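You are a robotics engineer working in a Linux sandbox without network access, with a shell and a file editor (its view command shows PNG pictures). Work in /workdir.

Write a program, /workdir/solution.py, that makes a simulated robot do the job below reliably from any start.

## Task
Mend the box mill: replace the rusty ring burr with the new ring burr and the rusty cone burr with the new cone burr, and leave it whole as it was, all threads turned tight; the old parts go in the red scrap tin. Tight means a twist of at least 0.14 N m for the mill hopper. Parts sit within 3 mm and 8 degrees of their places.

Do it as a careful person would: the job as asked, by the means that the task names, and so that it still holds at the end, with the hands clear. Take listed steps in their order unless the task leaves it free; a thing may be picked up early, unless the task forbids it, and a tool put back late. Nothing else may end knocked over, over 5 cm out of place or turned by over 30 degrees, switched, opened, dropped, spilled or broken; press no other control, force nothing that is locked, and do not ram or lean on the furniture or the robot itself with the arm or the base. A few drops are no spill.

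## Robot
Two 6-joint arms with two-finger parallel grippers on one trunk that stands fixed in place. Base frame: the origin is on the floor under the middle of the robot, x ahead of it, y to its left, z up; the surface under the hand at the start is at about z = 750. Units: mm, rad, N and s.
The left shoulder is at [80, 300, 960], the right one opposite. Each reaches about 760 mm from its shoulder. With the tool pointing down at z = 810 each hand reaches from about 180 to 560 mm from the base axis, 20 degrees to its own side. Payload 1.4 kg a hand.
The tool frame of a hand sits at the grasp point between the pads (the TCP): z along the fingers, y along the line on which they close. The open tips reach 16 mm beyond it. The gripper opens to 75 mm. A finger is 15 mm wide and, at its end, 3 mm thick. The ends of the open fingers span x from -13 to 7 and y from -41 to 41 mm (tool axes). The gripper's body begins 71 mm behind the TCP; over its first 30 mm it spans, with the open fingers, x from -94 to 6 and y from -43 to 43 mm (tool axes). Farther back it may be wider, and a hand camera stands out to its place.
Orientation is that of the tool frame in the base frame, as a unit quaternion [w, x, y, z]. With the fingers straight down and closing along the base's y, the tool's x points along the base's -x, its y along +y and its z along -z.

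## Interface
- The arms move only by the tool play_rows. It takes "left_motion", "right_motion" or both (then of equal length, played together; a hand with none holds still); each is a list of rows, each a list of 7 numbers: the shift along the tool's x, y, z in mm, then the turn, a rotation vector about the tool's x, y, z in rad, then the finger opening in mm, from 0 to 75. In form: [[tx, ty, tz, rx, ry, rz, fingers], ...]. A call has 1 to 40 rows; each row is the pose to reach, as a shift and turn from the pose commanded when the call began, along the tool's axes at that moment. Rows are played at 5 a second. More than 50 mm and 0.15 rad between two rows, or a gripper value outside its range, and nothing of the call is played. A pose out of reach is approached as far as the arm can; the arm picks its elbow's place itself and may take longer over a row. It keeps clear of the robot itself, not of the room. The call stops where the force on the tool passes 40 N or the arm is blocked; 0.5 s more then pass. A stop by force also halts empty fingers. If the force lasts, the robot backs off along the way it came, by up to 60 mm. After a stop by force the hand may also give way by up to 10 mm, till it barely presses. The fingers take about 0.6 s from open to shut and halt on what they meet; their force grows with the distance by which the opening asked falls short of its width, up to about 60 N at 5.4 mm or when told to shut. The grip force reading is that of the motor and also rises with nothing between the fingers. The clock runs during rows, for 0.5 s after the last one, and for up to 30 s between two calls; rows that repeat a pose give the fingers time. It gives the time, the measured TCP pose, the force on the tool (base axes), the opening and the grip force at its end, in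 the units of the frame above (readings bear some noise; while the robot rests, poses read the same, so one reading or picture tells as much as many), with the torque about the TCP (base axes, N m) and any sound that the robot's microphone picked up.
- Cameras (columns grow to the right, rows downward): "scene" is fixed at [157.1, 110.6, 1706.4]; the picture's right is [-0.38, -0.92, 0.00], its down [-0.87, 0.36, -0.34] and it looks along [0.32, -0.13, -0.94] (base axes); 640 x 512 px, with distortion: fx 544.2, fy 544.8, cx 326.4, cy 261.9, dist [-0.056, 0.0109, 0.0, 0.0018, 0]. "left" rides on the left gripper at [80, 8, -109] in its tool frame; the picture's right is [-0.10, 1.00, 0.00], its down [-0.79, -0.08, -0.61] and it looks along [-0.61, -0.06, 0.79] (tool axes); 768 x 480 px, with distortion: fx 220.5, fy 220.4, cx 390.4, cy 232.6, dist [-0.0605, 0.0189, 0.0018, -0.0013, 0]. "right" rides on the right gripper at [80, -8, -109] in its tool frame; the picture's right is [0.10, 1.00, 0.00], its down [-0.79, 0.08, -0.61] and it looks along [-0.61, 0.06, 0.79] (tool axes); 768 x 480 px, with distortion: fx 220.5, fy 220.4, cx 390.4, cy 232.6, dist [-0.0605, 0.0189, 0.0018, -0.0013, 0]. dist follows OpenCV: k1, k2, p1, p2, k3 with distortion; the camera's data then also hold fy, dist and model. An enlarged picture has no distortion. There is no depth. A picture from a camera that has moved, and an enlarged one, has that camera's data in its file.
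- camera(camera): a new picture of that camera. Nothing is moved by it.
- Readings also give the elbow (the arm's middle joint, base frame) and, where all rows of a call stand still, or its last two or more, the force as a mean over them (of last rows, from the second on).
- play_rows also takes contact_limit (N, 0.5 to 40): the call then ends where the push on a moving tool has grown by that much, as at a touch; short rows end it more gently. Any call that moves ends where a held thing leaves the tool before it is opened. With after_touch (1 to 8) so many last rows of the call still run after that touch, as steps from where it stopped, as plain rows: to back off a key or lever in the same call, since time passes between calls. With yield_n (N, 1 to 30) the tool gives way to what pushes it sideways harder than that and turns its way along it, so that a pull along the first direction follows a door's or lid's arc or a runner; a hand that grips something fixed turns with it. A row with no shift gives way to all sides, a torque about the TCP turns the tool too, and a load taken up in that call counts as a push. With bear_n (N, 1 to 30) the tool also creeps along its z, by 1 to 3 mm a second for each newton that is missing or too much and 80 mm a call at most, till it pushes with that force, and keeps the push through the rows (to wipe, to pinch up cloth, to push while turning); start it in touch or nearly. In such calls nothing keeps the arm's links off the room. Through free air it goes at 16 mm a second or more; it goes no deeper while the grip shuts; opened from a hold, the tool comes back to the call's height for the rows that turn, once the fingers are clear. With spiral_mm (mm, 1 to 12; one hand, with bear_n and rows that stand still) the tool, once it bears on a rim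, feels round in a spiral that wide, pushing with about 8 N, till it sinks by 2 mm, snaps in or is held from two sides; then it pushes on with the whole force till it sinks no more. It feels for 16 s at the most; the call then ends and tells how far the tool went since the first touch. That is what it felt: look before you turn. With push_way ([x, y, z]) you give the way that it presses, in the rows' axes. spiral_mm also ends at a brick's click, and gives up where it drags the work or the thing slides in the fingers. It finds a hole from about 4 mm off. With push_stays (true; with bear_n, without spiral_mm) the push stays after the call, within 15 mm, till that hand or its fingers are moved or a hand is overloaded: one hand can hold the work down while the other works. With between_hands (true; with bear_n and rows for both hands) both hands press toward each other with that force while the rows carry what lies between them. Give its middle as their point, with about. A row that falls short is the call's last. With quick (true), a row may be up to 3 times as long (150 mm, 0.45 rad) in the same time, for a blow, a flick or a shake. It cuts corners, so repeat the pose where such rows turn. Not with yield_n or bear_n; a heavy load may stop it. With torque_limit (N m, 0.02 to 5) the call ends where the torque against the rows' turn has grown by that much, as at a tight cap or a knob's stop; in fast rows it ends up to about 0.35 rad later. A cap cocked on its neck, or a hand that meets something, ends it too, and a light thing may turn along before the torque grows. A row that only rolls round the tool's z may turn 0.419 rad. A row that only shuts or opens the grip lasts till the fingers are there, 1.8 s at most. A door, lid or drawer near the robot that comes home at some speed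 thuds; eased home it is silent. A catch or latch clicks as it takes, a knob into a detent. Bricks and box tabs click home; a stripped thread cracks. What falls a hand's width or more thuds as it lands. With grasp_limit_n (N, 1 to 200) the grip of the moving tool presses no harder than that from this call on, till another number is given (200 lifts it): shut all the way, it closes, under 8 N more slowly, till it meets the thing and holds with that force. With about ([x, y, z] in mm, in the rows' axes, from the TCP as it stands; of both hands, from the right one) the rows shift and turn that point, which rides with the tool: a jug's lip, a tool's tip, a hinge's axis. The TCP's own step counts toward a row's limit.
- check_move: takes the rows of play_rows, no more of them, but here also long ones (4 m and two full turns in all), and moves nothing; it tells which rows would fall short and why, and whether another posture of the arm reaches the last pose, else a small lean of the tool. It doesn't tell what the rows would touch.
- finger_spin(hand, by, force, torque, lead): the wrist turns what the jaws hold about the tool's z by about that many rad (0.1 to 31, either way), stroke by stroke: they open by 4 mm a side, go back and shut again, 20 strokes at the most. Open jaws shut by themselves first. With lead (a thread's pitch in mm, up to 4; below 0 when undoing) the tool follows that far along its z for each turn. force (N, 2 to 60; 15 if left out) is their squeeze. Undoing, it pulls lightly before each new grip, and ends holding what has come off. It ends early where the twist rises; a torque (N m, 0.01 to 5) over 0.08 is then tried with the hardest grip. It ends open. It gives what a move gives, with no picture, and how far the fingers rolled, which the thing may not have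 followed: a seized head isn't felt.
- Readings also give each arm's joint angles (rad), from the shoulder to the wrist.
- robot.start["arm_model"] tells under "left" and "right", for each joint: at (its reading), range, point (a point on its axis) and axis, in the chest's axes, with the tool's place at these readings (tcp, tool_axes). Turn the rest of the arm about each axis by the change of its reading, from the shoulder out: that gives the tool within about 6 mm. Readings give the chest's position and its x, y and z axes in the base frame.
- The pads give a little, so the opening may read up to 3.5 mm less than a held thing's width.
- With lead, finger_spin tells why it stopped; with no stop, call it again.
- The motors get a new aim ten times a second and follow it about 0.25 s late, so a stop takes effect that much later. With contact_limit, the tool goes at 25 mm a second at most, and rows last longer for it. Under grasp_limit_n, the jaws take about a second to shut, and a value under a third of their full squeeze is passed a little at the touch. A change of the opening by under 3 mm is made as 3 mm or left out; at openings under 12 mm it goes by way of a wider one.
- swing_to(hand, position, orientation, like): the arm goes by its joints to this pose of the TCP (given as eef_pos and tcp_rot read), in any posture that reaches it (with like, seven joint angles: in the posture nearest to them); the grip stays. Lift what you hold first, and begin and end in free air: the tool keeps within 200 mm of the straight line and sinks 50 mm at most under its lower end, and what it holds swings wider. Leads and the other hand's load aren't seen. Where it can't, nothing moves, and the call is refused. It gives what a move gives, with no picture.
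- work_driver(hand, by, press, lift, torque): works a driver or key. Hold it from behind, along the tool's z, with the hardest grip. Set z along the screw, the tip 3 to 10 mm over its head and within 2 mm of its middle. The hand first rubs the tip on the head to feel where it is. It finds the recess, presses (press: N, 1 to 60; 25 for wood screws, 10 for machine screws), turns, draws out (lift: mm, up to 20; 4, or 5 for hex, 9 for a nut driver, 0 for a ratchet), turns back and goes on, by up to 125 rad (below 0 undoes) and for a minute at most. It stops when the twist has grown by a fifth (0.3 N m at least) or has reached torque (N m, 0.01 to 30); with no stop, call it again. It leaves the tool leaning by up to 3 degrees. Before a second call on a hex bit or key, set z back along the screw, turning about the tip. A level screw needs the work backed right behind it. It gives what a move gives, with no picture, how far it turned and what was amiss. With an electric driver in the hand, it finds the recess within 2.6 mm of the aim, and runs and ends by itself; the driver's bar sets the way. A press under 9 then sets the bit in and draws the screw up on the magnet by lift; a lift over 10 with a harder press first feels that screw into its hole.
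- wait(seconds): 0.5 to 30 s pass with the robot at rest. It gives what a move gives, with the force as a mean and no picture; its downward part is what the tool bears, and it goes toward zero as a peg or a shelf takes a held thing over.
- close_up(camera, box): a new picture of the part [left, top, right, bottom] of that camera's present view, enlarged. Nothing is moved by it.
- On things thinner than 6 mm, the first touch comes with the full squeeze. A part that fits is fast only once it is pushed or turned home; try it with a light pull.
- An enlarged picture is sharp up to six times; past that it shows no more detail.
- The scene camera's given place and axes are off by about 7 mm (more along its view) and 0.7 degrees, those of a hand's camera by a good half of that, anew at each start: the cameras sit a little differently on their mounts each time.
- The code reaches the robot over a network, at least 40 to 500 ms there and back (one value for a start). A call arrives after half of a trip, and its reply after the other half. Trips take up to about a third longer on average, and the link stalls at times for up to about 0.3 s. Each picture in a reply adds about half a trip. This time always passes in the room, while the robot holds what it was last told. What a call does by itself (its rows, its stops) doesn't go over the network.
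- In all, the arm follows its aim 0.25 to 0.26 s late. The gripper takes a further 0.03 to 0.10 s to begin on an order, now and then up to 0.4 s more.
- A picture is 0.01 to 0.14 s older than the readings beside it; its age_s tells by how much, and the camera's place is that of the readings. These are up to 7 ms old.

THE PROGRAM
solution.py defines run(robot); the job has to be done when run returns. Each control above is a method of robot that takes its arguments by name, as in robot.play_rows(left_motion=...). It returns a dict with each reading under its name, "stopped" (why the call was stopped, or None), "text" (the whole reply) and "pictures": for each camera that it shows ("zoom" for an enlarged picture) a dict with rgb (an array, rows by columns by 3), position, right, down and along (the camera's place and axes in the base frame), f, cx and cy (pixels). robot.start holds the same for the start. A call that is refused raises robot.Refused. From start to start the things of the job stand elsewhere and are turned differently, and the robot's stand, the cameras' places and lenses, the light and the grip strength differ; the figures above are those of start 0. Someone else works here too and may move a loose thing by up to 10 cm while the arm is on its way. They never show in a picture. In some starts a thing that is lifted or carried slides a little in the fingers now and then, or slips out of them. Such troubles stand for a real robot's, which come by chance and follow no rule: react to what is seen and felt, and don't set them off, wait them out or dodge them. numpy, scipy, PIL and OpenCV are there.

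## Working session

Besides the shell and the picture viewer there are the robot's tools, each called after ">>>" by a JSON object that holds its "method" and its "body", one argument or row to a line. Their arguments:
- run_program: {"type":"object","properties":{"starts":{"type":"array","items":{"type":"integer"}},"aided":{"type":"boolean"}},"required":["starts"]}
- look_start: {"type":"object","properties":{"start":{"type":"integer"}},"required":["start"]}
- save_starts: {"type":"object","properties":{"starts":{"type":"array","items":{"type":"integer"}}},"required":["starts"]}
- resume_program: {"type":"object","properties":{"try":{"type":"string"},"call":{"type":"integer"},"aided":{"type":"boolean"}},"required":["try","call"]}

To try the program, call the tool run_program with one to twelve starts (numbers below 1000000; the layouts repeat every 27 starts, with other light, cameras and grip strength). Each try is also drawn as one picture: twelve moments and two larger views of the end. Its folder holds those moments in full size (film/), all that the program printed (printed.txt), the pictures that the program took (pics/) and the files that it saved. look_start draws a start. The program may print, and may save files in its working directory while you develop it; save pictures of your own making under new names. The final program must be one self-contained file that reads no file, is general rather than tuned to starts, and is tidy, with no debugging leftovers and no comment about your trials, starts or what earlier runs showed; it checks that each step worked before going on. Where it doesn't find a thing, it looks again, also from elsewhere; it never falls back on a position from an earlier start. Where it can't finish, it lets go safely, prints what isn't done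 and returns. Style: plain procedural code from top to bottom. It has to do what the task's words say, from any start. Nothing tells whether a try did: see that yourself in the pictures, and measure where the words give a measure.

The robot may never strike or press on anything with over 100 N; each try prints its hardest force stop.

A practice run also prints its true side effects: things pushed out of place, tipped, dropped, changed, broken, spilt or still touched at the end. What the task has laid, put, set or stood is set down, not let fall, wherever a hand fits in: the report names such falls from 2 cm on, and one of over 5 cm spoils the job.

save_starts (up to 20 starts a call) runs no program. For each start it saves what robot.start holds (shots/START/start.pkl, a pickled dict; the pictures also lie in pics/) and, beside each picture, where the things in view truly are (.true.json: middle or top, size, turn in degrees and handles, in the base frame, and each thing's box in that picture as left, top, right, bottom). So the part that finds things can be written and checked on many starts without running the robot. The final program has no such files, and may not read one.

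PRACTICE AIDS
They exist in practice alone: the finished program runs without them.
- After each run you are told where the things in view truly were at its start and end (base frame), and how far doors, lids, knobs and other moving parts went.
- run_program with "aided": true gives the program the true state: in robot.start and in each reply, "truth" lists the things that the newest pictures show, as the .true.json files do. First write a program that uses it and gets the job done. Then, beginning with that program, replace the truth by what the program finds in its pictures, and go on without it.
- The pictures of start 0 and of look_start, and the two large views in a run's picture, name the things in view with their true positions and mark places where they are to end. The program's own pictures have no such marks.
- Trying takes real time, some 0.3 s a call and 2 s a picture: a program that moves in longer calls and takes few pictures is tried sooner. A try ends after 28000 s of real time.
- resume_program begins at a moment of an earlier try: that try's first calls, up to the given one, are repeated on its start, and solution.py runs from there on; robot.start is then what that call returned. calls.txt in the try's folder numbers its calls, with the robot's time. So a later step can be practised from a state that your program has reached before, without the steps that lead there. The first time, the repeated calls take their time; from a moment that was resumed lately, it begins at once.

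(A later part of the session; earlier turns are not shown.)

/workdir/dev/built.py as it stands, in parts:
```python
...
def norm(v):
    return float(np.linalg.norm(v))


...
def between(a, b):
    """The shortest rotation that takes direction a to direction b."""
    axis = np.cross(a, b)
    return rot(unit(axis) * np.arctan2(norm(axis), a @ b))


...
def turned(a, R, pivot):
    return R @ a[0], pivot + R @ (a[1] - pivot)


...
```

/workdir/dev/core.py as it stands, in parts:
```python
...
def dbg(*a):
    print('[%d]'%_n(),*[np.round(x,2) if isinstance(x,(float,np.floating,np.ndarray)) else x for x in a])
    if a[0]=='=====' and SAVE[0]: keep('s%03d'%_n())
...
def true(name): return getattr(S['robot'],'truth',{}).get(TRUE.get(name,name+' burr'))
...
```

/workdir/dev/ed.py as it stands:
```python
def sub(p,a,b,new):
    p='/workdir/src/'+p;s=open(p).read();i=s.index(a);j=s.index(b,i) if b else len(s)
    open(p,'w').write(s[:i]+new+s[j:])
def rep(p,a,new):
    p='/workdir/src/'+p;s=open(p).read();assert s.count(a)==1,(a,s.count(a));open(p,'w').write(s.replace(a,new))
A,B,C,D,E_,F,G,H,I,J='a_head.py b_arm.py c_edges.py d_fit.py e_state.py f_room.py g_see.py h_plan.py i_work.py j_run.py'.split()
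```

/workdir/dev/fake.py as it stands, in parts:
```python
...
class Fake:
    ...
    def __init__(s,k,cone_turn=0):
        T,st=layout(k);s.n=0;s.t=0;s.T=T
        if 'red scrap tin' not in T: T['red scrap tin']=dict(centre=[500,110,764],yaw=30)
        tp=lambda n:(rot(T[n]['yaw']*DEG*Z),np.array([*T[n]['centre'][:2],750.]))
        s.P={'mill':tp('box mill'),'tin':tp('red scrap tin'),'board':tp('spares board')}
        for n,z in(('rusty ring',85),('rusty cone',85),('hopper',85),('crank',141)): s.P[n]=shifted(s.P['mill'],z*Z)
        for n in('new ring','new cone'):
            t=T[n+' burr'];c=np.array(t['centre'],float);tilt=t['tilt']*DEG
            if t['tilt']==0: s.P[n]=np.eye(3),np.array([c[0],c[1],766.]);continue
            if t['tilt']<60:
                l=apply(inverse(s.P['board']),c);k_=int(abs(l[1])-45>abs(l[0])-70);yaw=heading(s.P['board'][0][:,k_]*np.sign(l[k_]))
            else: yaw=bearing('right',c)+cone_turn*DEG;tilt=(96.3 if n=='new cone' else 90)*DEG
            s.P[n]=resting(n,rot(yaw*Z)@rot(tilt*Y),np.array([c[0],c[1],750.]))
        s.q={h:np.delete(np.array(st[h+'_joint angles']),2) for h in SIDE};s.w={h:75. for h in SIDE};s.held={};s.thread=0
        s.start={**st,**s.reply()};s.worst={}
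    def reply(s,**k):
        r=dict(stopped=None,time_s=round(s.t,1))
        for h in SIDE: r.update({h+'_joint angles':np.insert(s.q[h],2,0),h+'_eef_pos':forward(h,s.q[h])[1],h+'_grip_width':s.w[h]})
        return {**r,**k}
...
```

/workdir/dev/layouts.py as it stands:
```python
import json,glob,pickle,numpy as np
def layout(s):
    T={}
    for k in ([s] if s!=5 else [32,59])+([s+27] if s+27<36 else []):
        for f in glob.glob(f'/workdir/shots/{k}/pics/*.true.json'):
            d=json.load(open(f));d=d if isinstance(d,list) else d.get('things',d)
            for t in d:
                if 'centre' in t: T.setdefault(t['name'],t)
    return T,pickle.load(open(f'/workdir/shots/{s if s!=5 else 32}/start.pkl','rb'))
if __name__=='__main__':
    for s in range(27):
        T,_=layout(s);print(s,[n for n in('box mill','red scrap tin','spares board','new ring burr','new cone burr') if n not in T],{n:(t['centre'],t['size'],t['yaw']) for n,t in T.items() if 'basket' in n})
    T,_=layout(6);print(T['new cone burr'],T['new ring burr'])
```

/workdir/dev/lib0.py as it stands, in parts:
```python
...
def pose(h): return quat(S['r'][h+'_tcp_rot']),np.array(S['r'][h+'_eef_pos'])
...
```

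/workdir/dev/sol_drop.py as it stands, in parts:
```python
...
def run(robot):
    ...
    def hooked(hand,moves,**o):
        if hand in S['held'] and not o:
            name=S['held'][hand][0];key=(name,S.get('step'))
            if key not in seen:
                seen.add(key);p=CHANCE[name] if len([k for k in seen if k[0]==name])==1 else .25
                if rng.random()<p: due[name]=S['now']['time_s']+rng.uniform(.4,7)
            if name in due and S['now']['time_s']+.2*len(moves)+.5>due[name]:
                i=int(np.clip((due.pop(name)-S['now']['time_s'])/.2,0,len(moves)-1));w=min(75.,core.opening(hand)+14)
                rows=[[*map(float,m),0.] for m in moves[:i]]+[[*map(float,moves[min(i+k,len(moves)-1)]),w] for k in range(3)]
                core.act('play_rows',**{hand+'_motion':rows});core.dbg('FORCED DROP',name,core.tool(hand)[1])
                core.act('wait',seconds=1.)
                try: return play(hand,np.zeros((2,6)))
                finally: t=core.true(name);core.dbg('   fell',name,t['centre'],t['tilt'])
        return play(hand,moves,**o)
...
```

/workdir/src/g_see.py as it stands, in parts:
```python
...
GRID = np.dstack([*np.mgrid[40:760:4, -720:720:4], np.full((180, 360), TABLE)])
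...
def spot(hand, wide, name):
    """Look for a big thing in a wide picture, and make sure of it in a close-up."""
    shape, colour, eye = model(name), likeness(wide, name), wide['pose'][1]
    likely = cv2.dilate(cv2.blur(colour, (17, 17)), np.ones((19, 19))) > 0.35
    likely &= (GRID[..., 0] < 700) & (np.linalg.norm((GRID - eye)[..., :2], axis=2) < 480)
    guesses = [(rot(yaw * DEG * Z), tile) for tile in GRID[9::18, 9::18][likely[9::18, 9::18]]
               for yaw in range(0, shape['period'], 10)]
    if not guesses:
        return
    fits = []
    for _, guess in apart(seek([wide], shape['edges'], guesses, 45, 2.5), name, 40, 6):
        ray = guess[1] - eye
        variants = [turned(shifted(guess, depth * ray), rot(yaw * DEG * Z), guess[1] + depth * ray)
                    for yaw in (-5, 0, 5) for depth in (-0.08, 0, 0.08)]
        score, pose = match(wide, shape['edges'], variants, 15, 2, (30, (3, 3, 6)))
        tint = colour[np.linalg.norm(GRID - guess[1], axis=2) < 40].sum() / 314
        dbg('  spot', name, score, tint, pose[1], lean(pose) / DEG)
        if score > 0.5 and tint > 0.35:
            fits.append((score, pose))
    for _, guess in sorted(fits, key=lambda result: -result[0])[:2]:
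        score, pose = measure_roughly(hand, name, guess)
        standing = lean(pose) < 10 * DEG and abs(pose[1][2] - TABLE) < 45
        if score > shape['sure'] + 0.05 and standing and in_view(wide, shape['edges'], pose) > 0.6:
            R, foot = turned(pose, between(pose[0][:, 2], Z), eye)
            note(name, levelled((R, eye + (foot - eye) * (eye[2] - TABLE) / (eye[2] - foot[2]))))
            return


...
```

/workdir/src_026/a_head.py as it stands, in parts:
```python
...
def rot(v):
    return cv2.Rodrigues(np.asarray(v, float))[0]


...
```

View /workdir/v.png

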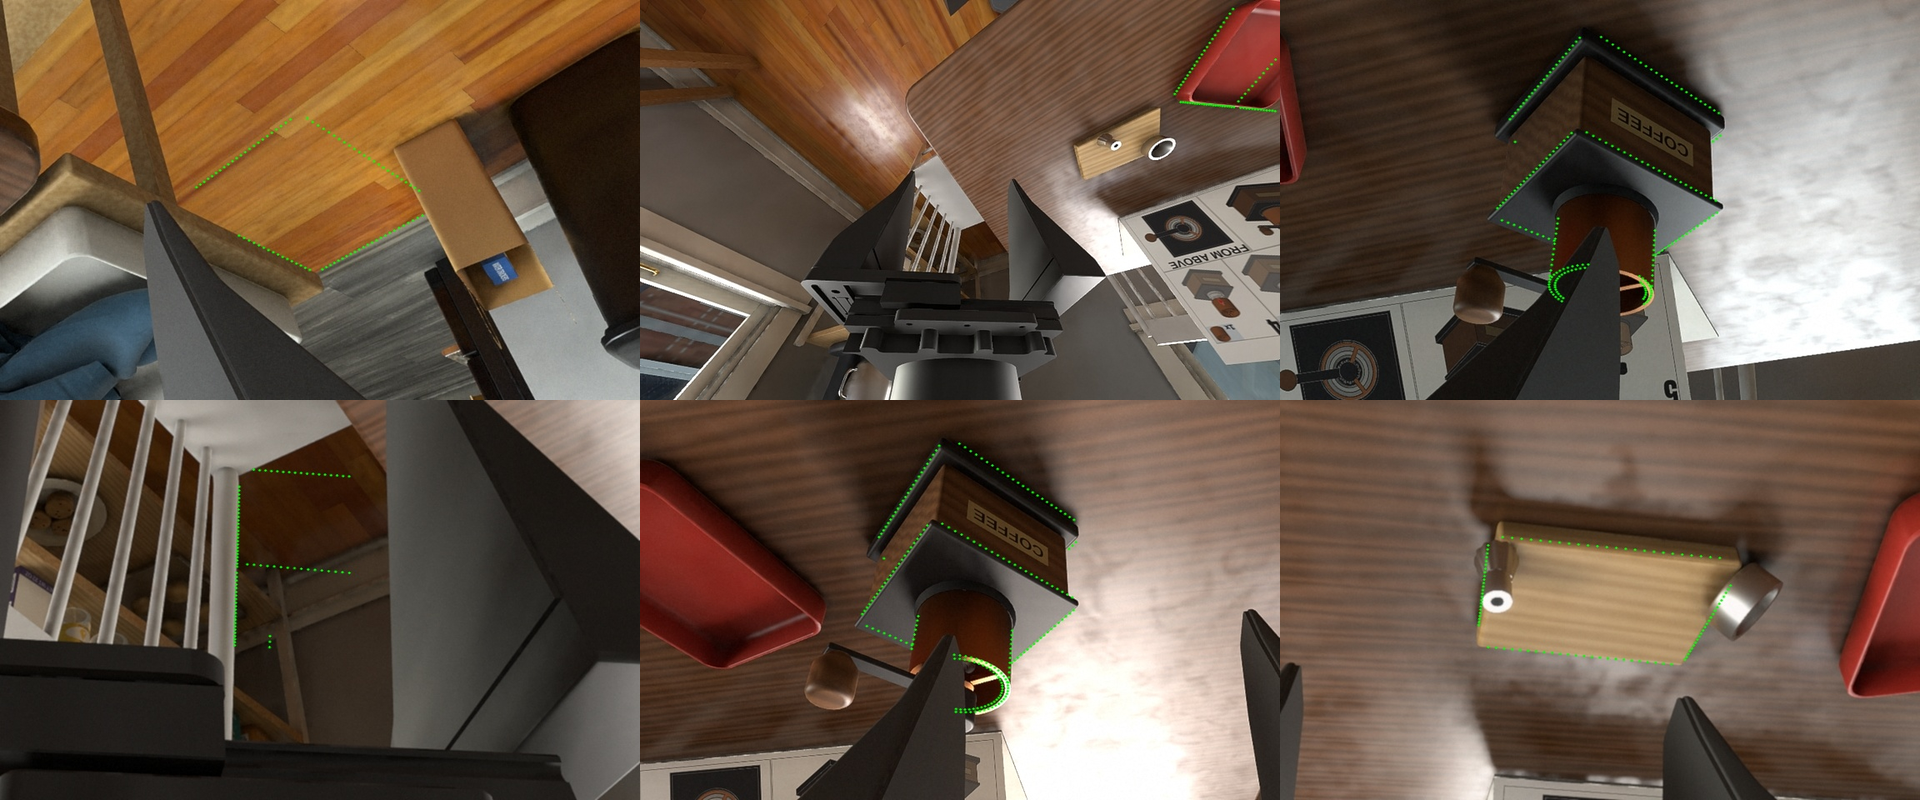

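```bash
cd /workdir && python3 - <<'E'
import sys; sys.path.insert(0,'dev')
from layouts import layout
import numpy as np
for n in('box mill','red scrap tin','spares board'):
    v=[]
    for k in range(27):
        try: v.append(np.hypot(*layout(k)[0][n]['centre'][:2]))
        except Exception as e: pass
    print(n,len(v),min(v),max(v))
from ed import *
rep(G,"""    likely &= (GRID[..., 0] < 700) & (np.linalg.norm((GRID - eye)[..., :2], axis=2) < 480)
""","""    likely &= (np.linalg.norm(GRID[..., :2], axis=2) < 730) & (np.linalg.norm((GRID - eye)[..., :2], axis=2) < 480)
""")
rep(G,"""            R, foot = turned(pose, between(pose[0][:, 2], Z), eye)
""","""            R, foot = turned(pose, rot(np.cross(pose[0][:, 2], Z) / 2), eye)  # half of its lean is put down to the arm
""")
s=open('dev/sol_drop.py').read()
s=s.replace("finally: t=core.true(name);core.dbg('   fell',name,t['centre'],t['tilt'])","finally: t=core.true(name) or {};core.dbg('   fell',name,t.get('centre'),t.get('tilt'))")
open('dev/sol_drop.py','w').write(s)
E
cat > /tmp/t2.py <<'E'
import sys; sys.path.insert(0,'/workdir/dev')
import fake,core,sol_drop,io,contextlib,numpy as np
fake.Fake.wait=lambda s,seconds:s.reply()
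class L:
    def __new__(c,r): return r
sol_drop.Logged=L
old=fake.Fake.play_rows
def pr(s,**k):
    h='left' if 'left_motion' in k else 'right'
    try: return old(s,**k)
    except ValueError: s.w[h]=0;return s.reply()
fake.Fake.play_rows=pr
r=fake.Fake(0);buf=io.StringIO()
with contextlib.redirect_stdout(buf):
    try: sol_drop.run(r)
    except Exception:
        import traceback;traceback.print_exc(file=sys.stdout)
print('\n'.join(l[:150] for l in buf.getvalue().split('\n') if any(w in l for w in('DROP','fell','Trouble','Not done','mended','Error','File'))))
E
python3 /tmp/t2.py; cp dev/sol_drop.py solution.py
```

```text
box mill 27 414.47798494009305 641.5707287587238
red scrap tin 26 402.07959411041986 623.9887819504451
spares board 27 481.27435003332556 573.9721247586855
[70] FORCED DROP new cone [319.13 -41.5  829.85]
[71]    fell new cone None None
Trouble: the new cone slipped from the fingers
[91] FORCED DROP crank [358.88 328.67 779.35]
[92]    fell crank None None
Trouble: the crank slipped from the fingers
[156] FORCED DROP rusty cone [513.58  30.36 883.83]
[157]    fell rusty cone None None
Trouble: the rusty cone slipped from the fingers
[176] FORCED DROP rusty ring [551.49  10.96 823.51]
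[177]    fell rusty ring None None
Trouble: the rusty ring slipped from the fingers
The mill is mended and the old burrs are in the tin.
```

>>> {"method": "run_program", "body": {
  "starts": [55,57,61,63,64,65,66,68,70,71,73,74],
  "aided": true
}}

```text
start 55: the program ran to its end; ended at 1270 s after 514 calls; force stops 0; side effects: none; picture: runs/028_start55/film.png
truly, at the start (base frame, mm): box mill middle [482.0, 287.0, 826.0], turned -77.0 degrees; new ring burr middle [514.0, -95.0, 776.0], turned 161.0 degrees; new cone burr middle [446.0, -210.0, 783.0], turned -4.0 degrees; mill hopper middle [482.0, 287.0, 860.0], turned -77.0 degrees; mill crank middle [490.0, 253.0, 906.0], turned -77.0 degrees; rusty ring burr middle [482.0, 287.0, 845.0], turned -77.0 degrees; rusty cone burr middle [482.0, 287.0, 852.0], turned -77.0 degrees; red scrap tin top [489.0, 39.0, 754.0], turned -172.0 degrees; spares board middle [488.0, -150.0, 758.0], turned -90.0 degrees; blue gym shorts middle [420.0, 748.0, 785.0], its own corners (two of the hem, then the upper outer ends) [[451.0, 791.0, 755.0], [353.0, 771.0, 755.0], [354.0, 809.0, 774.0], [430.0, 858.0, 756.0]], the middle of its top edge [334.0, 746.0, 807.0], 21% lying open; shallow washing basket middle [410.0, 740.0, 772.0], turned 0.0 degrees; red scrap tin middle [489.0, 39.0, 764.0], turned -172.0 degrees
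truly, at the end (base frame, mm): box mill middle [481.0, 287.0, 826.0], turned -78.0 degrees; new ring burr middle [481.0, 288.0, 845.0], turned 158.0 degrees; new cone burr middle [481.0, 287.0, 852.0], turned 84.0 degrees; mill hopper middle [481.0, 287.0, 860.0], turned -33.0 degrees; mill crank middle [488.0, 253.0, 906.0], turned -79.0 degrees; rusty ring burr middle [522.0, 53.0, 764.0], turned -67.0 degrees; rusty cone burr middle [481.0, 46.0, 771.0], turned -100.0 degrees; red scrap tin top [489.0, 40.0, 754.0], turned -172.0 degrees; spares board middle [488.0, -150.0, 758.0], turned -90.0 degrees

start 57: the program ran to its end; ended at 858 s after 349 calls; force stops 0; side effects: none; picture: runs/028_start57/film.png
truly, at the start (base frame, mm): box mill middle [549.0, 174.0, 826.0], turned -145.0 degrees; new ring burr middle [516.0, -193.0, 776.0], turned 178.0 degrees; new cone burr middle [454.0, -273.0, 783.0], turned -63.0 degrees; mill hopper middle [549.0, 174.0, 860.0], turned -145.0 degrees; mill crank middle [521.0, 154.0, 906.0], turned -145.0 degrees; rusty ring burr middle [549.0, 174.0, 845.0], turned -145.0 degrees; rusty cone burr middle [549.0, 174.0, 852.0], turned -145.0 degrees; red scrap tin top [442.0, -61.0, 754.0], turned 54.0 degrees; spares board middle [488.0, -250.0, 758.0], turned -90.0 degrees; red scrap tin middle [442.0, -61.0, 764.0], turned 54.0 degrees; shallow washing basket middle [410.0, 640.0, 772.0], turned 0.0 degrees; blue gym shorts middle [420.0, 648.0, 785.0], its own corners (two of the hem, then the upper outer ends) [[451.0, 691.0, 755.0], [353.0, 671.0, 755.0], [354.0, 709.0, 774.0], [430.0, 758.0, 756.0]], the middle of its top edge [334.0, 646.0, 807.0], 21% lying open
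truly, at the end (base frame, mm): box mill middle [549.0, 174.0, 826.0], turned -146.0 degrees; new ring burr middle [347.0, 84.0, 760.0], turned -122.0 degrees; new cone burr middle [308.0, 6.0, 767.0], turned -3.0 degrees; mill hopper middle [467.0, 226.0, 775.0], turned 76.0 degrees; mill crank middle [400.0, 150.0, 765.0], turned -129.0 degrees; rusty ring burr middle [549.0, 174.0, 845.0], turned -146.0 degrees; rusty cone burr middle [548.0, 175.0, 852.0], turned -145.0 degrees; red scrap tin top [442.0, -61.0, 754.0], turned 54.0 degrees; blue gym shorts middle [420.0, 648.0, 785.0], its own corners (two of the hem, then the upper outer ends) [[451.0, 691.0, 755.0], [353.0, 671.0, 755.0], [354.0, 709.0, 774.0], [430.0, 758.0, 756.0]], the middle of its top edge [334.0, 646.0, 807.0], 21% lying open; shallow washing basket middle [410.0, 640.0, 772.0], turned 0.0 degrees; spares board middle [488.0, -250.0, 758.0], turned -90.0 degrees

start 61: the program crashed; ended at 314 s after 152 calls; force stops 0; side effects: none; picture: runs/028_start61/film.png
truly, at the start (base frame, mm): box mill middle [443.0, 236.0, 826.0], turned -76.0 degrees; new ring burr middle [472.0, -187.0, 776.0], turned -5.0 degrees; new cone burr middle [452.0, -133.0, 783.0], turned -4.0 degrees; mill hopper middle [443.0, 236.0, 860.0], turned -76.0 degrees; mill crank middle [452.0, 203.0, 906.0], turned -76.0 degrees; rusty ring burr middle [443.0, 236.0, 845.0], turned -76.0 degrees; rusty cone burr middle [443.0, 236.0, 852.0], turned -76.0 degrees; red scrap tin top [456.0, -26.0, 754.0], turned 165.0 degrees; spares board middle [488.0, -200.0, 758.0], turned -90.0 degrees; red scrap tin middle [456.0, -26.0, 764.0], turned 165.0 degrees; shallow washing basket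 middle [410.0, 690.0, 772.0], turned 0.0 degrees; blue gym shorts middle [420.0, 698.0, 785.0], its own corners (two of the hem, then the upper outer ends) [[451.0, 741.0, 755.0], [353.0, 721.0, 755.0], [354.0, 759.0, 774.0], [430.0, 808.0, 756.0]], the middle of its top edge [334.0, 696.0, 807.0], 21% lying open
truly, at the end (base frame, mm): box mill middle [443.0, 236.0, 826.0], turned -76.0 degrees; new ring burr middle [305.0, 64.0, 760.0], turned 49.0 degrees; new cone burr middle [305.0, -28.0, 767.0], turned 88.0 degrees; mill hopper middle [443.0, 236.0, 860.0], turned -76.0 degrees; mill crank middle [452.0, 203.0, 906.0], turned -76.0 degrees; rusty ring burr middle [443.0, 236.0, 845.0], turned -76.0 degrees; rusty cone burr middle [443.0, 236.0, 852.0], turned -76.0 degrees; red scrap tin top [456.0, -26.0, 754.0], turned 165.0 degrees; red scrap tin middle [456.0, -26.0, 764.0], turned 165.0 degrees; spares board middle [488.0, -200.0, 758.0], turned -90.0 degrees; blue gym shorts middle [420.0, 698.0, 785.0], its own corners (two of the hem, then the upper outer ends) [[451.0, 741.0, 755.0], [353.0, 721.0, 755.0], [354.0, 759.0, 774.0], [430.0, 808.0, 756.0]], the middle of its top edge [334.0, 696.0, 807.0], 21% lying open; shallow washing basket middle [410.0, 690.0, 772.0], turned 0.0 degrees
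  r = _umath_linalg.det(a, signature=signature)
Traceback (most recent call last):
  File "solution.py", line 26, in run
    core.run(Logged(robot))
    ~~~~~~~~^^^^^^^^^^^^^^^
  File "/workdir/src/j_run.py", line 124, in run
    if not persist(*step):
           ~~~~~~~^^^^^^^
  File "solution.py", line 24, in p2
    def p2(*a): S['step']=S['robot'].n;return persist(*a)
                                              ~~~~~~~^^^^
  File "/workdir/src/j_run.py", line 79, in persist
    step(*arguments)
    ~~~~^^^^^^^^^^^^
  File "/workdir/src/i_work.py", line 177, in bring
    take(hand, name, grip)
    ~~~~^^^^^^^^^^^^^^^^^^
  File "/workdir/src/i_work.py", line 42, in take
    travel(hand, shifted(goal, back))
    ~~~~~~^^^^^^^^^^^^^^^^^^^^^^^^^^^
  File "/workdir/src/f_room.py", line 93, in travel
    travel(S['busy'], parked(S['busy']))
    ~~~~~~^^^^^^^^^^^^^^^^^^^^^^^^^^^^^^
  File "/workdir/src/f_room.py", line 105, in travel
    poses = route(hand, start, goal, max(start[1][2], goal[1][2]) + rise)
  File "/workdir/src/f_room.py", line 77, in route
    steps = np.array([gap(*pair) for pair in zip(fine, fine[1:])]) / np.repeat([40, 0.13], 3)
                      ~~~^^^^^^^
  File "/workdir/src/a_head.py", line 84, in gap
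    return np.r_[b[1] - a[1], rotvec(b[0] @ a[0].T)]
                              ~~~~~~^^^^^^^^^^^^^^^
  File "/workdir/src/a_head.py", line 37, in rotvec
    return Rotation.from_matrix(R).as_rotvec()
           ~~~~~~~~~~~~~~~~~~~~^^^
  File "scipy/spatial/transform/_rotation.pyx", line 1159, in scipy.spatial.transform._rotation.Rotation.from_matrix
numpy.linalg.LinAlgError: SVD did not converge

start 63: the program ran to its end; ended at 767 s after 504 calls; force stops 0; side effects: none; picture: runs/028_start63/film.png
truly, at the start (base frame, mm): box mill middle [431.0, 229.0, 826.0], turned -53.0 degrees; new ring burr middle [480.0, -145.0, 776.0], turned 44.0 degrees; new cone burr middle [452.0, -226.0, 783.0], turned -103.0 degrees; mill hopper middle [431.0, 229.0, 860.0], turned -53.0 degrees; mill crank middle [451.0, 201.0, 906.0], turned -53.0 degrees; rusty ring burr middle [431.0, 229.0, 845.0], turned -53.0 degrees; rusty cone burr middle [431.0, 229.0, 852.0], turned -53.0 degrees; red scrap tin top [468.0, 2.0, 754.0], turned 37.0 degrees; spares board middle [438.0, -200.0, 758.0], turned -90.0 degrees; red scrap tin middle [468.0, 2.0, 764.0], turned 37.0 degrees; shallow washing basket middle [360.0, 690.0, 772.0], turned 0.0 degrees; blue gym shorts middle [370.0, 698.0, 785.0], its own corners (two of the hem, then the upper outer ends) [[401.0, 741.0, 755.0], [303.0, 721.0, 755.0], [304.0, 759.0, 774.0], [380.0, 808.0, 756.0]], the middle of its top edge [284.0, 696.0, 807.0], 21% lying open
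truly, at the end (base frame, mm): box mill middle [431.0, 229.0, 826.0], turned -53.0 degrees; new ring burr middle [290.0, 58.0, 760.0], turned 133.0 degrees; new cone burr middle [272.0, -42.0, 767.0], turned -33.0 degrees; mill hopper middle [431.0, 229.0, 860.0], turned -53.0 degrees; mill crank middle [324.0, 160.0, 760.0], turned 18.0 degrees; rusty ring burr middle [431.0, 229.0, 845.0], turned -53.0 degrees; rusty cone burr middle [431.0, 229.0, 852.0], turned -53.0 degrees; red scrap tin top [468.0, 2.0, 754.0], turned 37.0 degrees; blue gym shorts middle [370.0, 698.0, 785.0], its own corners (two of the hem, then the upper outer ends) [[401.0, 741.0, 755.0], [303.0, 721.0, 755.0], [304.0, 759.0, 774.0], [380.0, 808.0, 756.0]], the middle of its top edge [284.0, 696.0, 807.0], 21% lying open; shallow washing basket middle [360.0, 690.0, 772.0], turned 0.0 degrees; spares board middle [438.0, -200.0, 758.0], turned -90.0 degrees

start 64: the program ran to its end; ended at 237 s after 100 calls; force stops 0; side effects: none; picture: runs/028_start64/film.png
truly, at the start (base frame, mm): box mill middle [487.0, 251.0, 826.0], turned -78.0 degrees; new ring burr middle [484.0, -140.0, 770.0], turned -171.0 degrees; new cone burr middle [505.0, -267.0, 783.0], turned 96.0 degrees; mill hopper middle [487.0, 251.0, 860.0], turned -78.0 degrees; mill crank middle [494.0, 217.0, 906.0], turned -78.0 degrees; rusty ring burr middle [487.0, 251.0, 845.0], turned -78.0 degrees; rusty cone burr middle [487.0, 251.0, 852.0], turned -78.0 degrees; red scrap tin top [621.0, -3.0, 754.0], turned -97.0 degrees; spares board middle [538.0, -200.0, 758.0], turned -90.0 degrees; red scrap tin middle [621.0, -3.0, 764.0], turned -97.0 degrees; shallow washing basket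 middle [460.0, 690.0, 772.0], turned 0.0 degrees; blue gym shorts middle [470.0, 698.0, 785.0], its own corners (two of the hem, then the upper outer ends) [[501.0, 741.0, 755.0], [403.0, 721.0, 755.0], [404.0, 759.0, 774.0], [480.0, 808.0, 756.0]], the middle of its top edge [384.0, 696.0, 807.0], 21% lying open
truly, at the end (base frame, mm): box mill middle [487.0, 251.0, 826.0], turned -78.0 degrees; new ring burr middle [343.0, 58.0, 760.0], turned -123.0 degrees; new cone burr middle [505.0, -119.0, 767.0], turned 165.0 degrees; mill hopper middle [487.0, 251.0, 860.0], turned -78.0 degrees; mill crank middle [494.0, 217.0, 906.0], turned -78.0 degrees; rusty ring burr middle [487.0, 251.0, 845.0], turned -78.0 degrees; rusty cone burr middle [487.0, 251.0, 852.0], turned -78.0 degrees; red scrap tin top [621.0, -3.0, 754.0], turned -97.0 degrees; blue gym shorts middle [470.0, 698.0, 785.0], its own corners (two of the hem, then the upper outer ends) [[501.0, 741.0, 755.0], [403.0, 721.0, 755.0], [404.0, 759.0, 774.0], [480.0, 808.0, 756.0]], the middle of its top edge [384.0, 696.0, 807.0], 21% lying open; shallow washing basket middle [460.0, 690.0, 772.0], turned 0.0 degrees; spares board middle [538.0, -200.0, 758.0], turned -90.0 degrees

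start 65: the program ran to its end; ended at 840 s after 474 calls; force stops 0; side effects: none; picture: runs/028_start65/film.png
truly, at the start (base frame, mm): box mill middle [453.0, 400.0, 826.0], turned -135.0 degrees; new ring burr middle [475.0, -180.0, 771.0], turned -71.0 degrees; new cone burr middle [567.0, -42.0, 759.0], turned 76.0 degrees; mill hopper middle [453.0, 400.0, 860.0], turned -135.0 degrees; mill crank middle [428.0, 375.0, 906.0], turned -135.0 degrees; rusty ring burr middle [453.0, 400.0, 845.0], turned -135.0 degrees; rusty cone burr middle [453.0, 400.0, 852.0], turned -135.0 degrees; red scrap tin top [499.0, 91.0, 754.0], turned 172.0 degrees; spares board middle [488.0, -100.0, 758.0], turned -90.0 degrees; shallow washing basket middle [410.0, 790.0, 772.0], turned 0.0 degrees; blue gym shorts middle [420.0, 798.0, 785.0], its own corners (two of the hem, then the upper outer ends) [[451.0, 841.0, 755.0], [353.0, 821.0, 755.0], [354.0, 859.0, 774.0], [430.0, 908.0, 756.0]], the middle of its top edge [334.0, 796.0, 807.0], 21% lying open; red scrap tin middle [499.0, 91.0, 764.0], turned 172.0 degrees
truly, at the end (base frame, mm): box mill middle [453.0, 400.0, 826.0], turned -135.0 degrees; new ring burr middle [296.0, 41.0, 760.0], turned 75.0 degrees; new cone burr middle [333.0, 139.0, 767.0], turned -152.0 degrees; mill hopper middle [453.0, 400.0, 860.0], turned -135.0 degrees; mill crank middle [363.0, 489.0, 760.0], turned -38.0 degrees; rusty ring burr middle [453.0, 400.0, 845.0], turned -135.0 degrees; rusty cone burr middle [453.0, 400.0, 852.0], turned -135.0 degrees; red scrap tin top [499.0, 91.0, 754.0], turned 172.0 degrees; blue gym shorts middle [420.0, 798.0, 785.0], its own corners (two of the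 hem, then the upper outer ends) [[451.0, 841.0, 755.0], [353.0, 821.0, 755.0], [354.0, 859.0, 774.0], [430.0, 908.0, 756.0]], the middle of its top edge [334.0, 796.0, 807.0], 21% lying open; shallow washing basket middle [410.0, 790.0, 772.0], turned 0.0 degrees

start 66: the program ran to its end; ended at 782 s after 377 calls; force stops 0; side effects: none; picture: runs/028_start66/film.png
truly, at the start (base frame, mm): box mill middle [485.0, 191.0, 826.0], turned -68.0 degrees; new ring burr middle [457.0, -222.0, 776.0], turned -42.0 degrees; new cone burr middle [488.0, -285.0, 783.0], turned 0.0 degrees; mill hopper middle [485.0, 191.0, 860.0], turned -68.0 degrees; mill crank middle [498.0, 159.0, 906.0], turned -68.0 degrees; rusty ring burr middle [485.0, 191.0, 845.0], turned -68.0 degrees; rusty cone burr middle [485.0, 191.0, 852.0], turned -68.0 degrees; red scrap tin top [484.0, -16.0, 754.0], turned 36.0 degrees; spares board middle [488.0, -250.0, 758.0], turned -90.0 degrees; red scrap tin middle [484.0, -16.0, 764.0], turned 36.0 degrees; shallow washing basket middle [410.0, 640.0, 772.0], turned 0.0 degrees; blue gym shorts middle [420.0, 648.0, 785.0], its own corners (two of the hem, then the upper outer ends) [[451.0, 691.0, 755.0], [353.0, 671.0, 755.0], [354.0, 709.0, 774.0], [430.0, 758.0, 756.0]], the middle of its top edge [334.0, 646.0, 807.0], 21% lying open
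truly, at the end (base frame, mm): box mill middle [484.0, 190.0, 826.0], turned -66.0 degrees; new ring burr middle [484.0, 190.0, 845.0], turned 50.0 degrees; new cone burr middle [476.0, -23.0, 771.0], turned 2.0 degrees; mill hopper middle [355.0, -37.0, 775.0], turned -104.0 degrees; mill crank middle [434.0, 301.0, 765.0], turned -18.0 degrees; rusty ring burr middle [524.0, -24.0, 764.0], turned -58.0 degrees; rusty cone burr middle [483.0, 190.0, 852.0], turned -70.0 degrees; red scrap tin top [484.0, -16.0, 754.0], turned 36.0 degrees; blue gym shorts middle [420.0, 648.0, 785.0], its own corners (two of the hem, then the upper outer ends) [[451.0, 691.0, 755.0], [353.0, 671.0, 755.0], [354.0, 709.0, 774.0], [430.0, 758.0, 756.0]], the middle of its top edge [334.0, 646.0, 807.0], 21% lying open; shallow washing basket middle [410.0, 640.0, 772.0], turned 0.0 degrees; spares board middle [488.0, -250.0, 758.0], turned -90.0 degrees

start 68: the program crashed; ended at 1085 s after 448 calls; force stops 0; side effects: bm old cone was dropped, not set down; picture: runs/028_start68/film.png
truly, at the start (base frame, mm): box mill middle [512.0, 204.0, 826.0], turned -64.0 degrees; new ring burr middle [529.0, -302.0, 776.0], turned -19.0 degrees; new cone burr middle [407.0, -188.0, 759.0], turned -76.0 degrees; mill hopper middle [512.0, 204.0, 860.0], turned -64.0 degrees; mill crank middle [528.0, 173.0, 906.0], turned -64.0 degrees; rusty ring burr middle [512.0, 204.0, 845.0], turned -64.0 degrees; rusty cone burr middle [512.0, 204.0, 852.0], turned -64.0 degrees; red scrap tin top [561.0, -1.0, 754.0], turned -39.0 degrees; spares board middle [488.0, -250.0, 758.0], turned -90.0 degrees; red scrap tin middle [561.0, -1.0, 764.0], turned -39.0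 degrees; shallow washing basket middle [410.0, 640.0, 772.0], turned 0.0 degrees; blue gym shorts middle [420.0, 648.0, 785.0], its own corners (two of the hem, then the upper outer ends) [[451.0, 691.0, 755.0], [353.0, 671.0, 755.0], [354.0, 709.0, 774.0], [430.0, 758.0, 756.0]], the middle of its top edge [334.0, 646.0, 807.0], 21% lying open
truly, at the end (base frame, mm): box mill middle [512.0, 204.0, 826.0], turned -63.0 degrees; new ring burr middle [512.0, 204.0, 845.0], turned 8.0 degrees; new cone burr middle [535.0, 16.0, 771.0], turned 168.0 degrees; mill hopper middle [460.0, 328.0, 775.0], turned 7.0 degrees; mill crank middle [359.0, 123.0, 765.0], turned -80.0 degrees; rusty ring burr middle [563.0, 23.0, 769.0], turned -95.0 degrees; rusty cone burr middle [390.0, 172.0, 759.0], turned -141.0 degrees; red scrap tin top [561.0, -1.0, 754.0], turned -39.0 degrees; blue gym shorts middle [420.0, 648.0, 785.0], its own corners (two of the hem, then the upper outer ends) [[451.0, 691.0, 755.0], [353.0, 671.0, 755.0], [354.0, 709.0, 774.0], [430.0, 758.0, 756.0]], the middle of its top edge [334.0, 646.0, 807.0], 21% lying open; shallow washing basket middle [410.0, 640.0, 772.0], turned 0.0 degrees; spares board middle [488.0, -250.0, 758.0], turned -90.0 degrees
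  r = _umath_linalg.det(a, signature=signature)
Traceback (most recent call last):
  File "solution.py", line 26, in run
    core.run(Logged(robot))
    ~~~~~~~~^^^^^^^^^^^^^^^
  File "/workdir/src/j_run.py", line 124, in run
    if not persist(*step):
           ~~~~~~~^^^^^^^
  File "solution.py", line 24, in p2
    def p2(*a): S['step']=S['robot'].n;return persist(*a)
                                              ~~~~~~~^^^^
  File "/workdir/src/j_run.py", line 79, in persist
    step(*arguments)
    ~~~~^^^^^^^^^^^^
  File "/workdir/src/i_work.py", line 177, in bring
    take(hand, name, grip)
    ~~~~^^^^^^^^^^^^^^^^^^
  File "/workdir/src/i_work.py", line 42, in take
    travel(hand, shifted(goal, back))
    ~~~~~~^^^^^^^^^^^^^^^^^^^^^^^^^^^
  File "/workdir/src/f_room.py", line 105, in travel
    poses = route(hand, start, goal, max(start[1][2], goal[1][2]) + rise)
  File "/workdir/src/f_room.py", line 77, in route
    steps = np.array([gap(*pair) for pair in zip(fine, fine[1:])]) / np.repeat([40, 0.13], 3)
                      ~~~^^^^^^^
  File "/workdir/src/a_head.py", line 84, in gap
    return np.r_[b[1] - a[1], rotvec(b[0] @ a[0].T)]
                              ~~~~~~^^^^^^^^^^^^^^^
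  File "/workdir/src/a_head.py", line 37, in rotvec
    return Rotation.from_matrix(R).as_rotvec()
           ~~~~~~~~~~~~~~~~~~~~^^^
  File "scipy/spatial/transform/_rotation.pyx", line 1159, in scipy.spatial.transform._rotation.Rotation.from_matrix
numpy.linalg.LinAlgError: SVD did not converge

start 70: the program ran to its end; ended at 1066 s after 514 calls; force stops 0; side effects: none; picture: runs/028_start70/film.png
truly, at the start (base frame, mm): box mill middle [454.0, 183.0, 826.0], turned -97.0 degrees; new ring burr middle [445.0, -215.0, 776.0], turned -165.0 degrees; new cone burr middle [411.0, -276.0, 759.0], turned -107.0 degrees; mill hopper middle [454.0, 183.0, 860.0], turned -97.0 degrees; mill crank middle [449.0, 149.0, 906.0], turned -97.0 degrees; rusty cone burr middle [454.0, 183.0, 852.0], turned -97.0 degrees; red scrap tin top [550.0, -51.0, 754.0], turned -48.0 degrees; spares board middle [488.0, -250.0, 758.0], turned -90.0 degrees; red scrap tin middle [550.0, -51.0, 764.0], turned -48.0 degrees; shallow washing basket middle [410.0, 640.0, 772.0], turned 0.0 degrees; blue gym shorts middle [420.0, 648.0, 785.0], its own corners (two of the hem, then the upper outer ends) [[451.0, 691.0, 755.0], [353.0, 671.0, 755.0], [354.0, 709.0, 774.0], [430.0, 758.0, 756.0]], the middle of its top edge [334.0, 646.0, 807.0], 21% lying open
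truly, at the end (base frame, mm): box mill middle [454.0, 183.0, 826.0], turned -97.0 degrees; new ring burr middle [454.0, 184.0, 845.0], turned -63.0 degrees; new cone burr middle [454.0, 183.0, 852.0], turned 137.0 degrees; mill hopper middle [454.0, 183.0, 860.0], turned -65.0 degrees; mill crank middle [449.0, 149.0, 906.0], turned -98.0 degrees; rusty ring burr middle [562.0, -65.0, 764.0], turned -128.0 degrees; rusty cone burr middle [524.0, -36.0, 771.0], turned -129.0 degrees; red scrap tin top [550.0, -51.0, 754.0], turned -48.0 degrees; blue gym shorts middle [420.0, 648.0, 785.0], its own corners (two of the hem, then the upper outer ends) [[451.0, 691.0, 755.0], [353.0, 671.0, 755.0], [354.0, 709.0, 774.0], [430.0, 758.0, 756.0]], the middle of its top edge [334.0, 646.0, 807.0], 21% lying open; shallow washing basket middle [410.0, 640.0, 772.0], turned 0.0 degrees; spares board middle [488.0, -250.0, 758.0], turned -90.0 degrees

start 71: the program ran to its end; ended at 896 s after 457 calls; force stops 0; side effects: none; picture: runs/028_start71/film.png
truly, at the start (base frame, mm): box mill middle [496.0, 222.0, 826.0], turned -135.0 degrees; new ring burr middle [516.0, -121.0, 771.0], turned -39.0 degrees; new cone burr middle [507.0, -269.0, 783.0], turned 71.0 degrees; mill hopper middle [496.0, 222.0, 860.0], turned -135.0 degrees; mill crank middle [472.0, 197.0, 906.0], turned -135.0 degrees; rusty ring burr middle [496.0, 222.0, 845.0], turned -135.0 degrees; rusty cone burr middle [496.0, 222.0, 852.0], turned -135.0 degrees; red scrap tin top [499.0, 17.0, 754.0], turned 19.0 degrees; spares board middle [538.0, -200.0, 758.0], turned -90.0 degrees; red scrap tin middle [499.0, 17.0, 764.0], turned 19.0 degrees; shallow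 washing basket middle [460.0, 690.0, 772.0], turned 0.0 degrees; blue gym shorts middle [470.0, 698.0, 785.0], its own corners (two of the hem, then the upper outer ends) [[501.0, 741.0, 755.0], [403.0, 721.0, 755.0], [404.0, 759.0, 774.0], [480.0, 808.0, 756.0]], the middle of its top edge [384.0, 696.0, 807.0], 21% lying open
truly, at the end (base frame, mm): box mill middle [496.0, 222.0, 826.0], turned -135.0 degrees; new ring burr middle [497.0, 222.0, 845.0], turned 56.0 degrees; new cone burr middle [496.0, 221.0, 852.0], turned 153.0 degrees; mill hopper middle [496.0, 222.0, 860.0], turned -119.0 degrees; mill crank middle [472.0, 197.0, 906.0], turned -135.0 degrees; rusty ring burr middle [460.0, 2.0, 764.0], turned -135.0 degrees; rusty cone burr middle [498.0, 15.0, 771.0], turned -156.0 degrees; red scrap tin top [499.0, 17.0, 754.0], turned 19.0 degrees; blue gym shorts middle [470.0, 698.0, 785.0], its own corners (two of the hem, then the upper outer ends) [[501.0, 741.0, 755.0], [403.0, 721.0, 755.0], [404.0, 759.0, 774.0], [480.0, 808.0, 756.0]], the middle of its top edge [384.0, 696.0, 807.0], 21% lying open; shallow washing basket middle [460.0, 690.0, 772.0], turned 0.0 degrees; spares board middle [538.0, -200.0, 758.0], turned -90.0 degrees

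start 73: the program ran to its end; ended at 962 s after 351 calls; force stops 0; side effects: none; picture: runs/028_start73/film.png
truly, at the start (base frame, mm): box mill middle [478.0, 259.0, 826.0], turned -127.0 degrees; new ring burr middle [539.0, -190.0, 770.0], turned 174.0 degrees; new cone burr middle [453.0, -290.0, 783.0], turned -51.0 degrees; mill hopper middle [478.0, 259.0, 860.0], turned -127.0 degrees; mill crank middle [457.0, 231.0, 906.0], turned -127.0 degrees; rusty ring burr middle [478.0, 259.0, 845.0], turned -127.0 degrees; rusty cone burr middle [478.0, 259.0, 852.0], turned -127.0 degrees; red scrap tin top [467.0, -70.0, 754.0], turned 81.0 degrees; spares board middle [488.0, -250.0, 758.0], turned -90.0 degrees; blue gym shorts middle [420.0, 648.0, 785.0], its own corners (two of the hem, then the upper outer ends) [[451.0, 691.0, 755.0], [353.0, 671.0, 755.0], [354.0, 709.0, 774.0], [430.0, 758.0, 756.0]], the middle of its top edge [334.0, 646.0, 807.0], 21% lying open; shallow washing basket middle [410.0, 640.0, 772.0], turned 0.0 degrees; red scrap tin middle [467.0, -70.0, 764.0], turned 81.0 degrees
truly, at the end (base frame, mm): box mill middle [477.0, 258.0, 826.0], turned -127.0 degrees; new ring burr middle [435.0, 40.0, 760.0], turned -152.0 degrees; new cone burr middle [321.0, 59.0, 767.0], turned 9.0 degrees; mill hopper middle [380.0, 334.0, 775.0], turned -108.0 degrees; mill crank middle [353.0, 159.0, 765.0], turned 179.0 degrees; rusty ring burr middle [478.0, 258.0, 845.0], turned -127.0 degrees; rusty cone burr middle [478.0, 259.0, 852.0], turned -130.0 degrees; red scrap tin top [467.0, -70.0, 754.0], turned 81.0 degrees; blue gym shorts middle [420.0, 648.0, 785.0], its own corners (two of the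 hem, then the upper outer ends) [[451.0, 691.0, 755.0], [353.0, 671.0, 755.0], [354.0, 709.0, 774.0], [430.0, 758.0, 756.0]], the middle of its top edge [334.0, 646.0, 807.0], 21% lying open; shallow washing basket middle [410.0, 640.0, 772.0], turned 0.0 degrees; spares board middle [488.0, -250.0, 758.0], turned -90.0 degrees

start 74: the program ran to its end; ended at 1066 s after 512 calls; force stops 0; side effects: none; picture: runs/028_start74/film.png
truly, at the start (base frame, mm): box mill middle [491.0, 297.0, 826.0], turned -81.0 degrees; new ring burr middle [461.0, -110.0, 776.0], turned -15.0 degrees; new cone burr middle [565.0, -94.0, 759.0], turned -70.0 degrees; mill hopper middle [491.0, 297.0, 860.0], turned -81.0 degrees; mill crank middle [496.0, 263.0, 906.0], turned -81.0 degrees; rusty ring burr middle [491.0, 297.0, 845.0], turned -81.0 degrees; rusty cone burr middle [491.0, 297.0, 852.0], turned -81.0 degrees; red scrap tin top [475.0, 41.0, 754.0], turned -131.0 degrees; spares board middle [488.0, -150.0, 758.0], turned -90.0 degrees; shallow washing basket middle [410.0, 740.0, 772.0], turned 0.0 degrees; blue gym shorts middle [420.0, 748.0, 785.0], its own corners (two of the hem, then the upper outer ends) [[451.0, 791.0, 755.0], [353.0, 771.0, 755.0], [354.0, 809.0, 774.0], [430.0, 858.0, 756.0]], the middle of its top edge [334.0, 746.0, 807.0], 21% lying open; red scrap tin middle [475.0, 41.0, 764.0], turned -131.0 degrees
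truly, at the end (base frame, mm): box mill middle [491.0, 297.0, 826.0], turned -81.0 degrees; new ring burr middle [356.0, 115.0, 760.0], turned -15.0 degrees; new cone burr middle [360.0, 260.0, 767.0], turned 123.0 degrees; mill hopper middle [491.0, 297.0, 860.0], turned -81.0 degrees; mill crank middle [375.0, -112.0, 760.0], turned -40.0 degrees; rusty ring burr middle [491.0, 297.0, 845.0], turned -81.0 degrees; rusty cone burr middle [491.0, 297.0, 852.0], turned -81.0 degrees; red scrap tin top [475.0, 41.0, 754.0], turned -131.0 degrees; blue gym shorts middle [420.0, 748.0, 785.0], its own corners (two of the hem, then the upper outer ends) [[451.0, 791.0, 755.0], [353.0, 771.0, 755.0], [354.0, 809.0, 774.0], [430.0, 858.0, 756.0]], the middle of its top edge [334.0, 746.0, 807.0], 21% lying open; shallow washing basket middle [410.0, 740.0, 772.0], turned 0.0 degrees; spares board middle [488.0, -150.0, 758.0], turned -90.0 degrees
```

```bash
cd /workdir; for s in 55 57 61 63 64 65 66 68 70 71 73 74; do echo "## $s"; grep -E 'FORCED|fell|Trouble|Not done|mended' runs/028_start$s/out.txt | cut -c1-130 | uniq -c | sed 's/^ *1 //' ; done
```

```text
## 55
Trouble: the tin is not where it was
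Trouble: the new ring slipped from the fingers
[131] FORCED DROP crank [488.82 304.01 940.09]
[133]    fell crank [490.0, 253.0, 907.0] 0
Trouble: the crank slipped from the fingers
[218] FORCED DROP rusty cone [493.6  282.92 950.32]
[220]    fell rusty cone [481.0, 286.0, 852.0] 0
Trouble: the rusty cone slipped from the fingers
Trouble: the rusty cone is nowhere to be seen
[321] FORCED DROP rusty ring [507.83 250.55 953.03]
[323]    fell rusty ring [482.0, 286.0, 845.0] 0
Trouble: the rusty ring slipped from the fingers
The mill is mended and the old burrs are in the tin.
## 57
Trouble: the views of the mill do not agree
[108] FORCED DROP crank [565.72 181.65 929.52]
[110]    fell crank [521.0, 154.0, 907.0] 0
Trouble: the crank slipped from the fingers
[198] FORCED DROP hopper [566.92 179.78 961.16]
[200]    fell hopper [549.0, 175.0, 864.0] 0
Trouble: the hopper slipped from the fingers
Trouble: the hopper is not yet free
Trouble: the hopper slipped from the fingers
[266] FORCED DROP rusty cone [560.42 180.61 936.46]
[268]    fell rusty cone [548.0, 175.0, 852.0] 0
Trouble: the rusty cone slipped from the fingers
      5 Trouble: the rusty cone is not where it was
Not done: put the rusty cone burr in the tin; put the rusty ring burr in the tin; fit the new ring burr; fit the new cone burr; sc
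## 61
[79] FORCED DROP new cone [ 443.43 -141.05  847.65]
[81]    fell new cone [449.0, -134.0, 783.0] 0
      2 Trouble: the new cone slipped from the fingers
Trouble: the new cone lies otherwise than it seemed
Trouble: the right arm finds no clear way
## 63
[98] FORCED DROP crank [371.17 309.44 941.33]
[100]    fell crank [473.0, 416.0, 760.0] 93
Trouble: the crank slipped from the fingers
      5 Trouble: the crank does not get there
Not done: take the crank off; take the hopper off; put the rusty cone burr in the tin; put the rusty ring burr in the tin; fit the
## 64
Trouble: the new cone slipped from the fingers
      5 Trouble: no hand can move the new cone
Not done: set the new cone burr ready; take the crank off; take the hopper off; put the rusty cone burr in the tin; put the rusty 
## 65
[112] FORCED DROP crank [430.11 240.62 790.59]
[114]    fell crank [429.0, 258.0, 760.0] 93
Trouble: the crank slipped from the fingers
      4 Trouble: the crank does not get there
Trouble: the crank slipped from the fingers
Not done: take the crank off; take the hopper off; put the rusty cone burr in the tin; put the rusty ring burr in the tin; fit the
## 66
[80] FORCED DROP new cone [ 510.2  -224.22  927.7 ]
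[82]    fell new cone [489.0, -286.0, 783.0] 0
Trouble: the new cone slipped from the fingers
[123] FORCED DROP crank [391.69 310.16 781.56]
[125]    fell crank [436.0, 302.0, 765.0] 0
[179] FORCED DROP hopper [469.57 186.53 959.01]
[181]    fell hopper [485.0, 190.0, 883.0] 11
Trouble: the hopper slipped from the fingers
[214] FORCED DROP rusty cone [468.36 189.01 955.2 ]
[216]    fell rusty cone [484.0, 190.0, 852.0] 0
Trouble: the rusty cone slipped from the fingers
[266] FORCED DROP rusty ring [469.16 189.24 939.4 ]
[268]    fell rusty ring [478.0, 192.0, 854.0] 4
Trouble: the rusty ring slipped from the fingers
Trouble: the new ring is not where it was
Trouble: the new cone is not where it was
      5 Trouble: no hand can move the new cone
Not done: fit the new cone burr; screw the hopper on tight; push the crank on
## 68
Trouble: the views of the mill do not agree
Trouble: the views of the board do not agree
Trouble: the tin is not where it was
[71] FORCED DROP new ring [346.95  83.23 843.98]
[73]    fell new ring [412.0, 24.0, 760.0] 0
Trouble: the new ring slipped from the fingers
[201] FORCED DROP rusty cone [515.33  40.49 913.98]
[203]    fell rusty cone [390.0, 172.0, 759.0] 97
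Trouble: the rusty cone slipped from the fingers
[259] FORCED DROP rusty ring [551.56 124.37 961.67]
[261]    fell rusty ring [513.0, 204.0, 845.0] 0
Trouble: the rusty ring slipped from the fingers
Trouble: the rusty ring is not where it was
Trouble: the tin is not where it was
Trouble: the new ring is not where it was
      2 Trouble: the new cone is not where it was
## 70
Trouble: the views of the board do not agree
[162] FORCED DROP hopper [442.11 183.27 889.54]
[164]    fell hopper [453.0, 183.0, 864.0] 0
[183] FORCED DROP rusty cone [442.18 186.17 915.74]
[185]    fell rusty cone [453.0, 183.0, 852.0] 0
Trouble: the rusty cone slipped from the fingers
[223] FORCED DROP rusty ring [442.58 186.05 938.43]
[225]    fell rusty ring [454.0, 183.0, 845.0] 0
Trouble: the rusty ring slipped from the fingers
[298] FORCED DROP new cone [446.1  184.03 960.93]
[300]    fell new cone [560.0, 347.0, 759.0] 97
Trouble: the new cone slipped from the fingers
Trouble: the crank is not where it was
The mill is mended and the old burrs are in the tin.
## 71
[60] FORCED DROP new ring [ 511.23 -109.68  824.5 ]
[62]    fell new ring [530.0, -109.0, 771.0] 90
Trouble: the new ring slipped from the fingers
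[130] FORCED DROP crank [398.17 349.97 912.69]
[132]    fell crank [428.0, 295.0, 765.0] 0
Trouble: the crank slipped from the fingers
[204] FORCED DROP rusty cone [484.02 228.11 958.87]
[206]    fell rusty cone [411.0, 240.0, 767.0] 0
Trouble: the rusty cone slipped from the fingers
[242] FORCED DROP rusty ring [482.21 228.05 931.71]
[244]    fell rusty ring [497.0, 222.0, 845.0] 0
Trouble: the rusty ring slipped from the fingers
[417] FORCED DROP crank [419.76 335.3  888.75]
[419]    fell crank [427.0, 296.0, 765.0] 0
Trouble: the crank slipped from the fingers
The mill is mended and the old burrs are in the tin.
## 73
[58] FORCED DROP new ring [339.26  94.45 853.87]
[60]    fell new ring [435.0, 40.0, 760.0] 0
Trouble: the new ring slipped from the fingers
[111] FORCED DROP crank [458.43 234.67 937.21]
[113]    fell crank [457.0, 231.0, 907.0] 0
Trouble: the crank slipped from the fingers
[199] FORCED DROP rusty cone [474.19 264.78 954.21]
[201]    fell rusty cone [478.0, 259.0, 852.0] 0
Trouble: the rusty cone slipped from the fingers
Trouble: the rusty cone is nowhere to be seen
Trouble: the rusty cone lies otherwise than it seemed
Trouble: the fingers missed the rusty cone
Trouble: the rusty cone is not where it was
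Trouble: no hand can move the rusty cone
Not done: put the rusty cone burr in the tin; put the rusty ring burr in the tin; fit the new ring burr; fit the new cone burr; sc
## 74
[54] FORCED DROP new ring [ 448.15 -107.37  836.77]
[56]    fell new ring [460.0, -112.0, 776.0] 0
Trouble: the new ring slipped from the fingers
[145] FORCED DROP crank [492.35 299.17 941.84]
[147]    fell crank [452.0, 212.0, 760.0] 93
Trouble: the crank slipped from the fingers
Trouble: the fingers missed the crank
Trouble: the crank slipped from the fingers
      3 Trouble: the crank does not get there
Not done: take the crank off; take the hopper off; put the rusty cone burr in the tin; put the rusty ring burr in the tin; fit the
```

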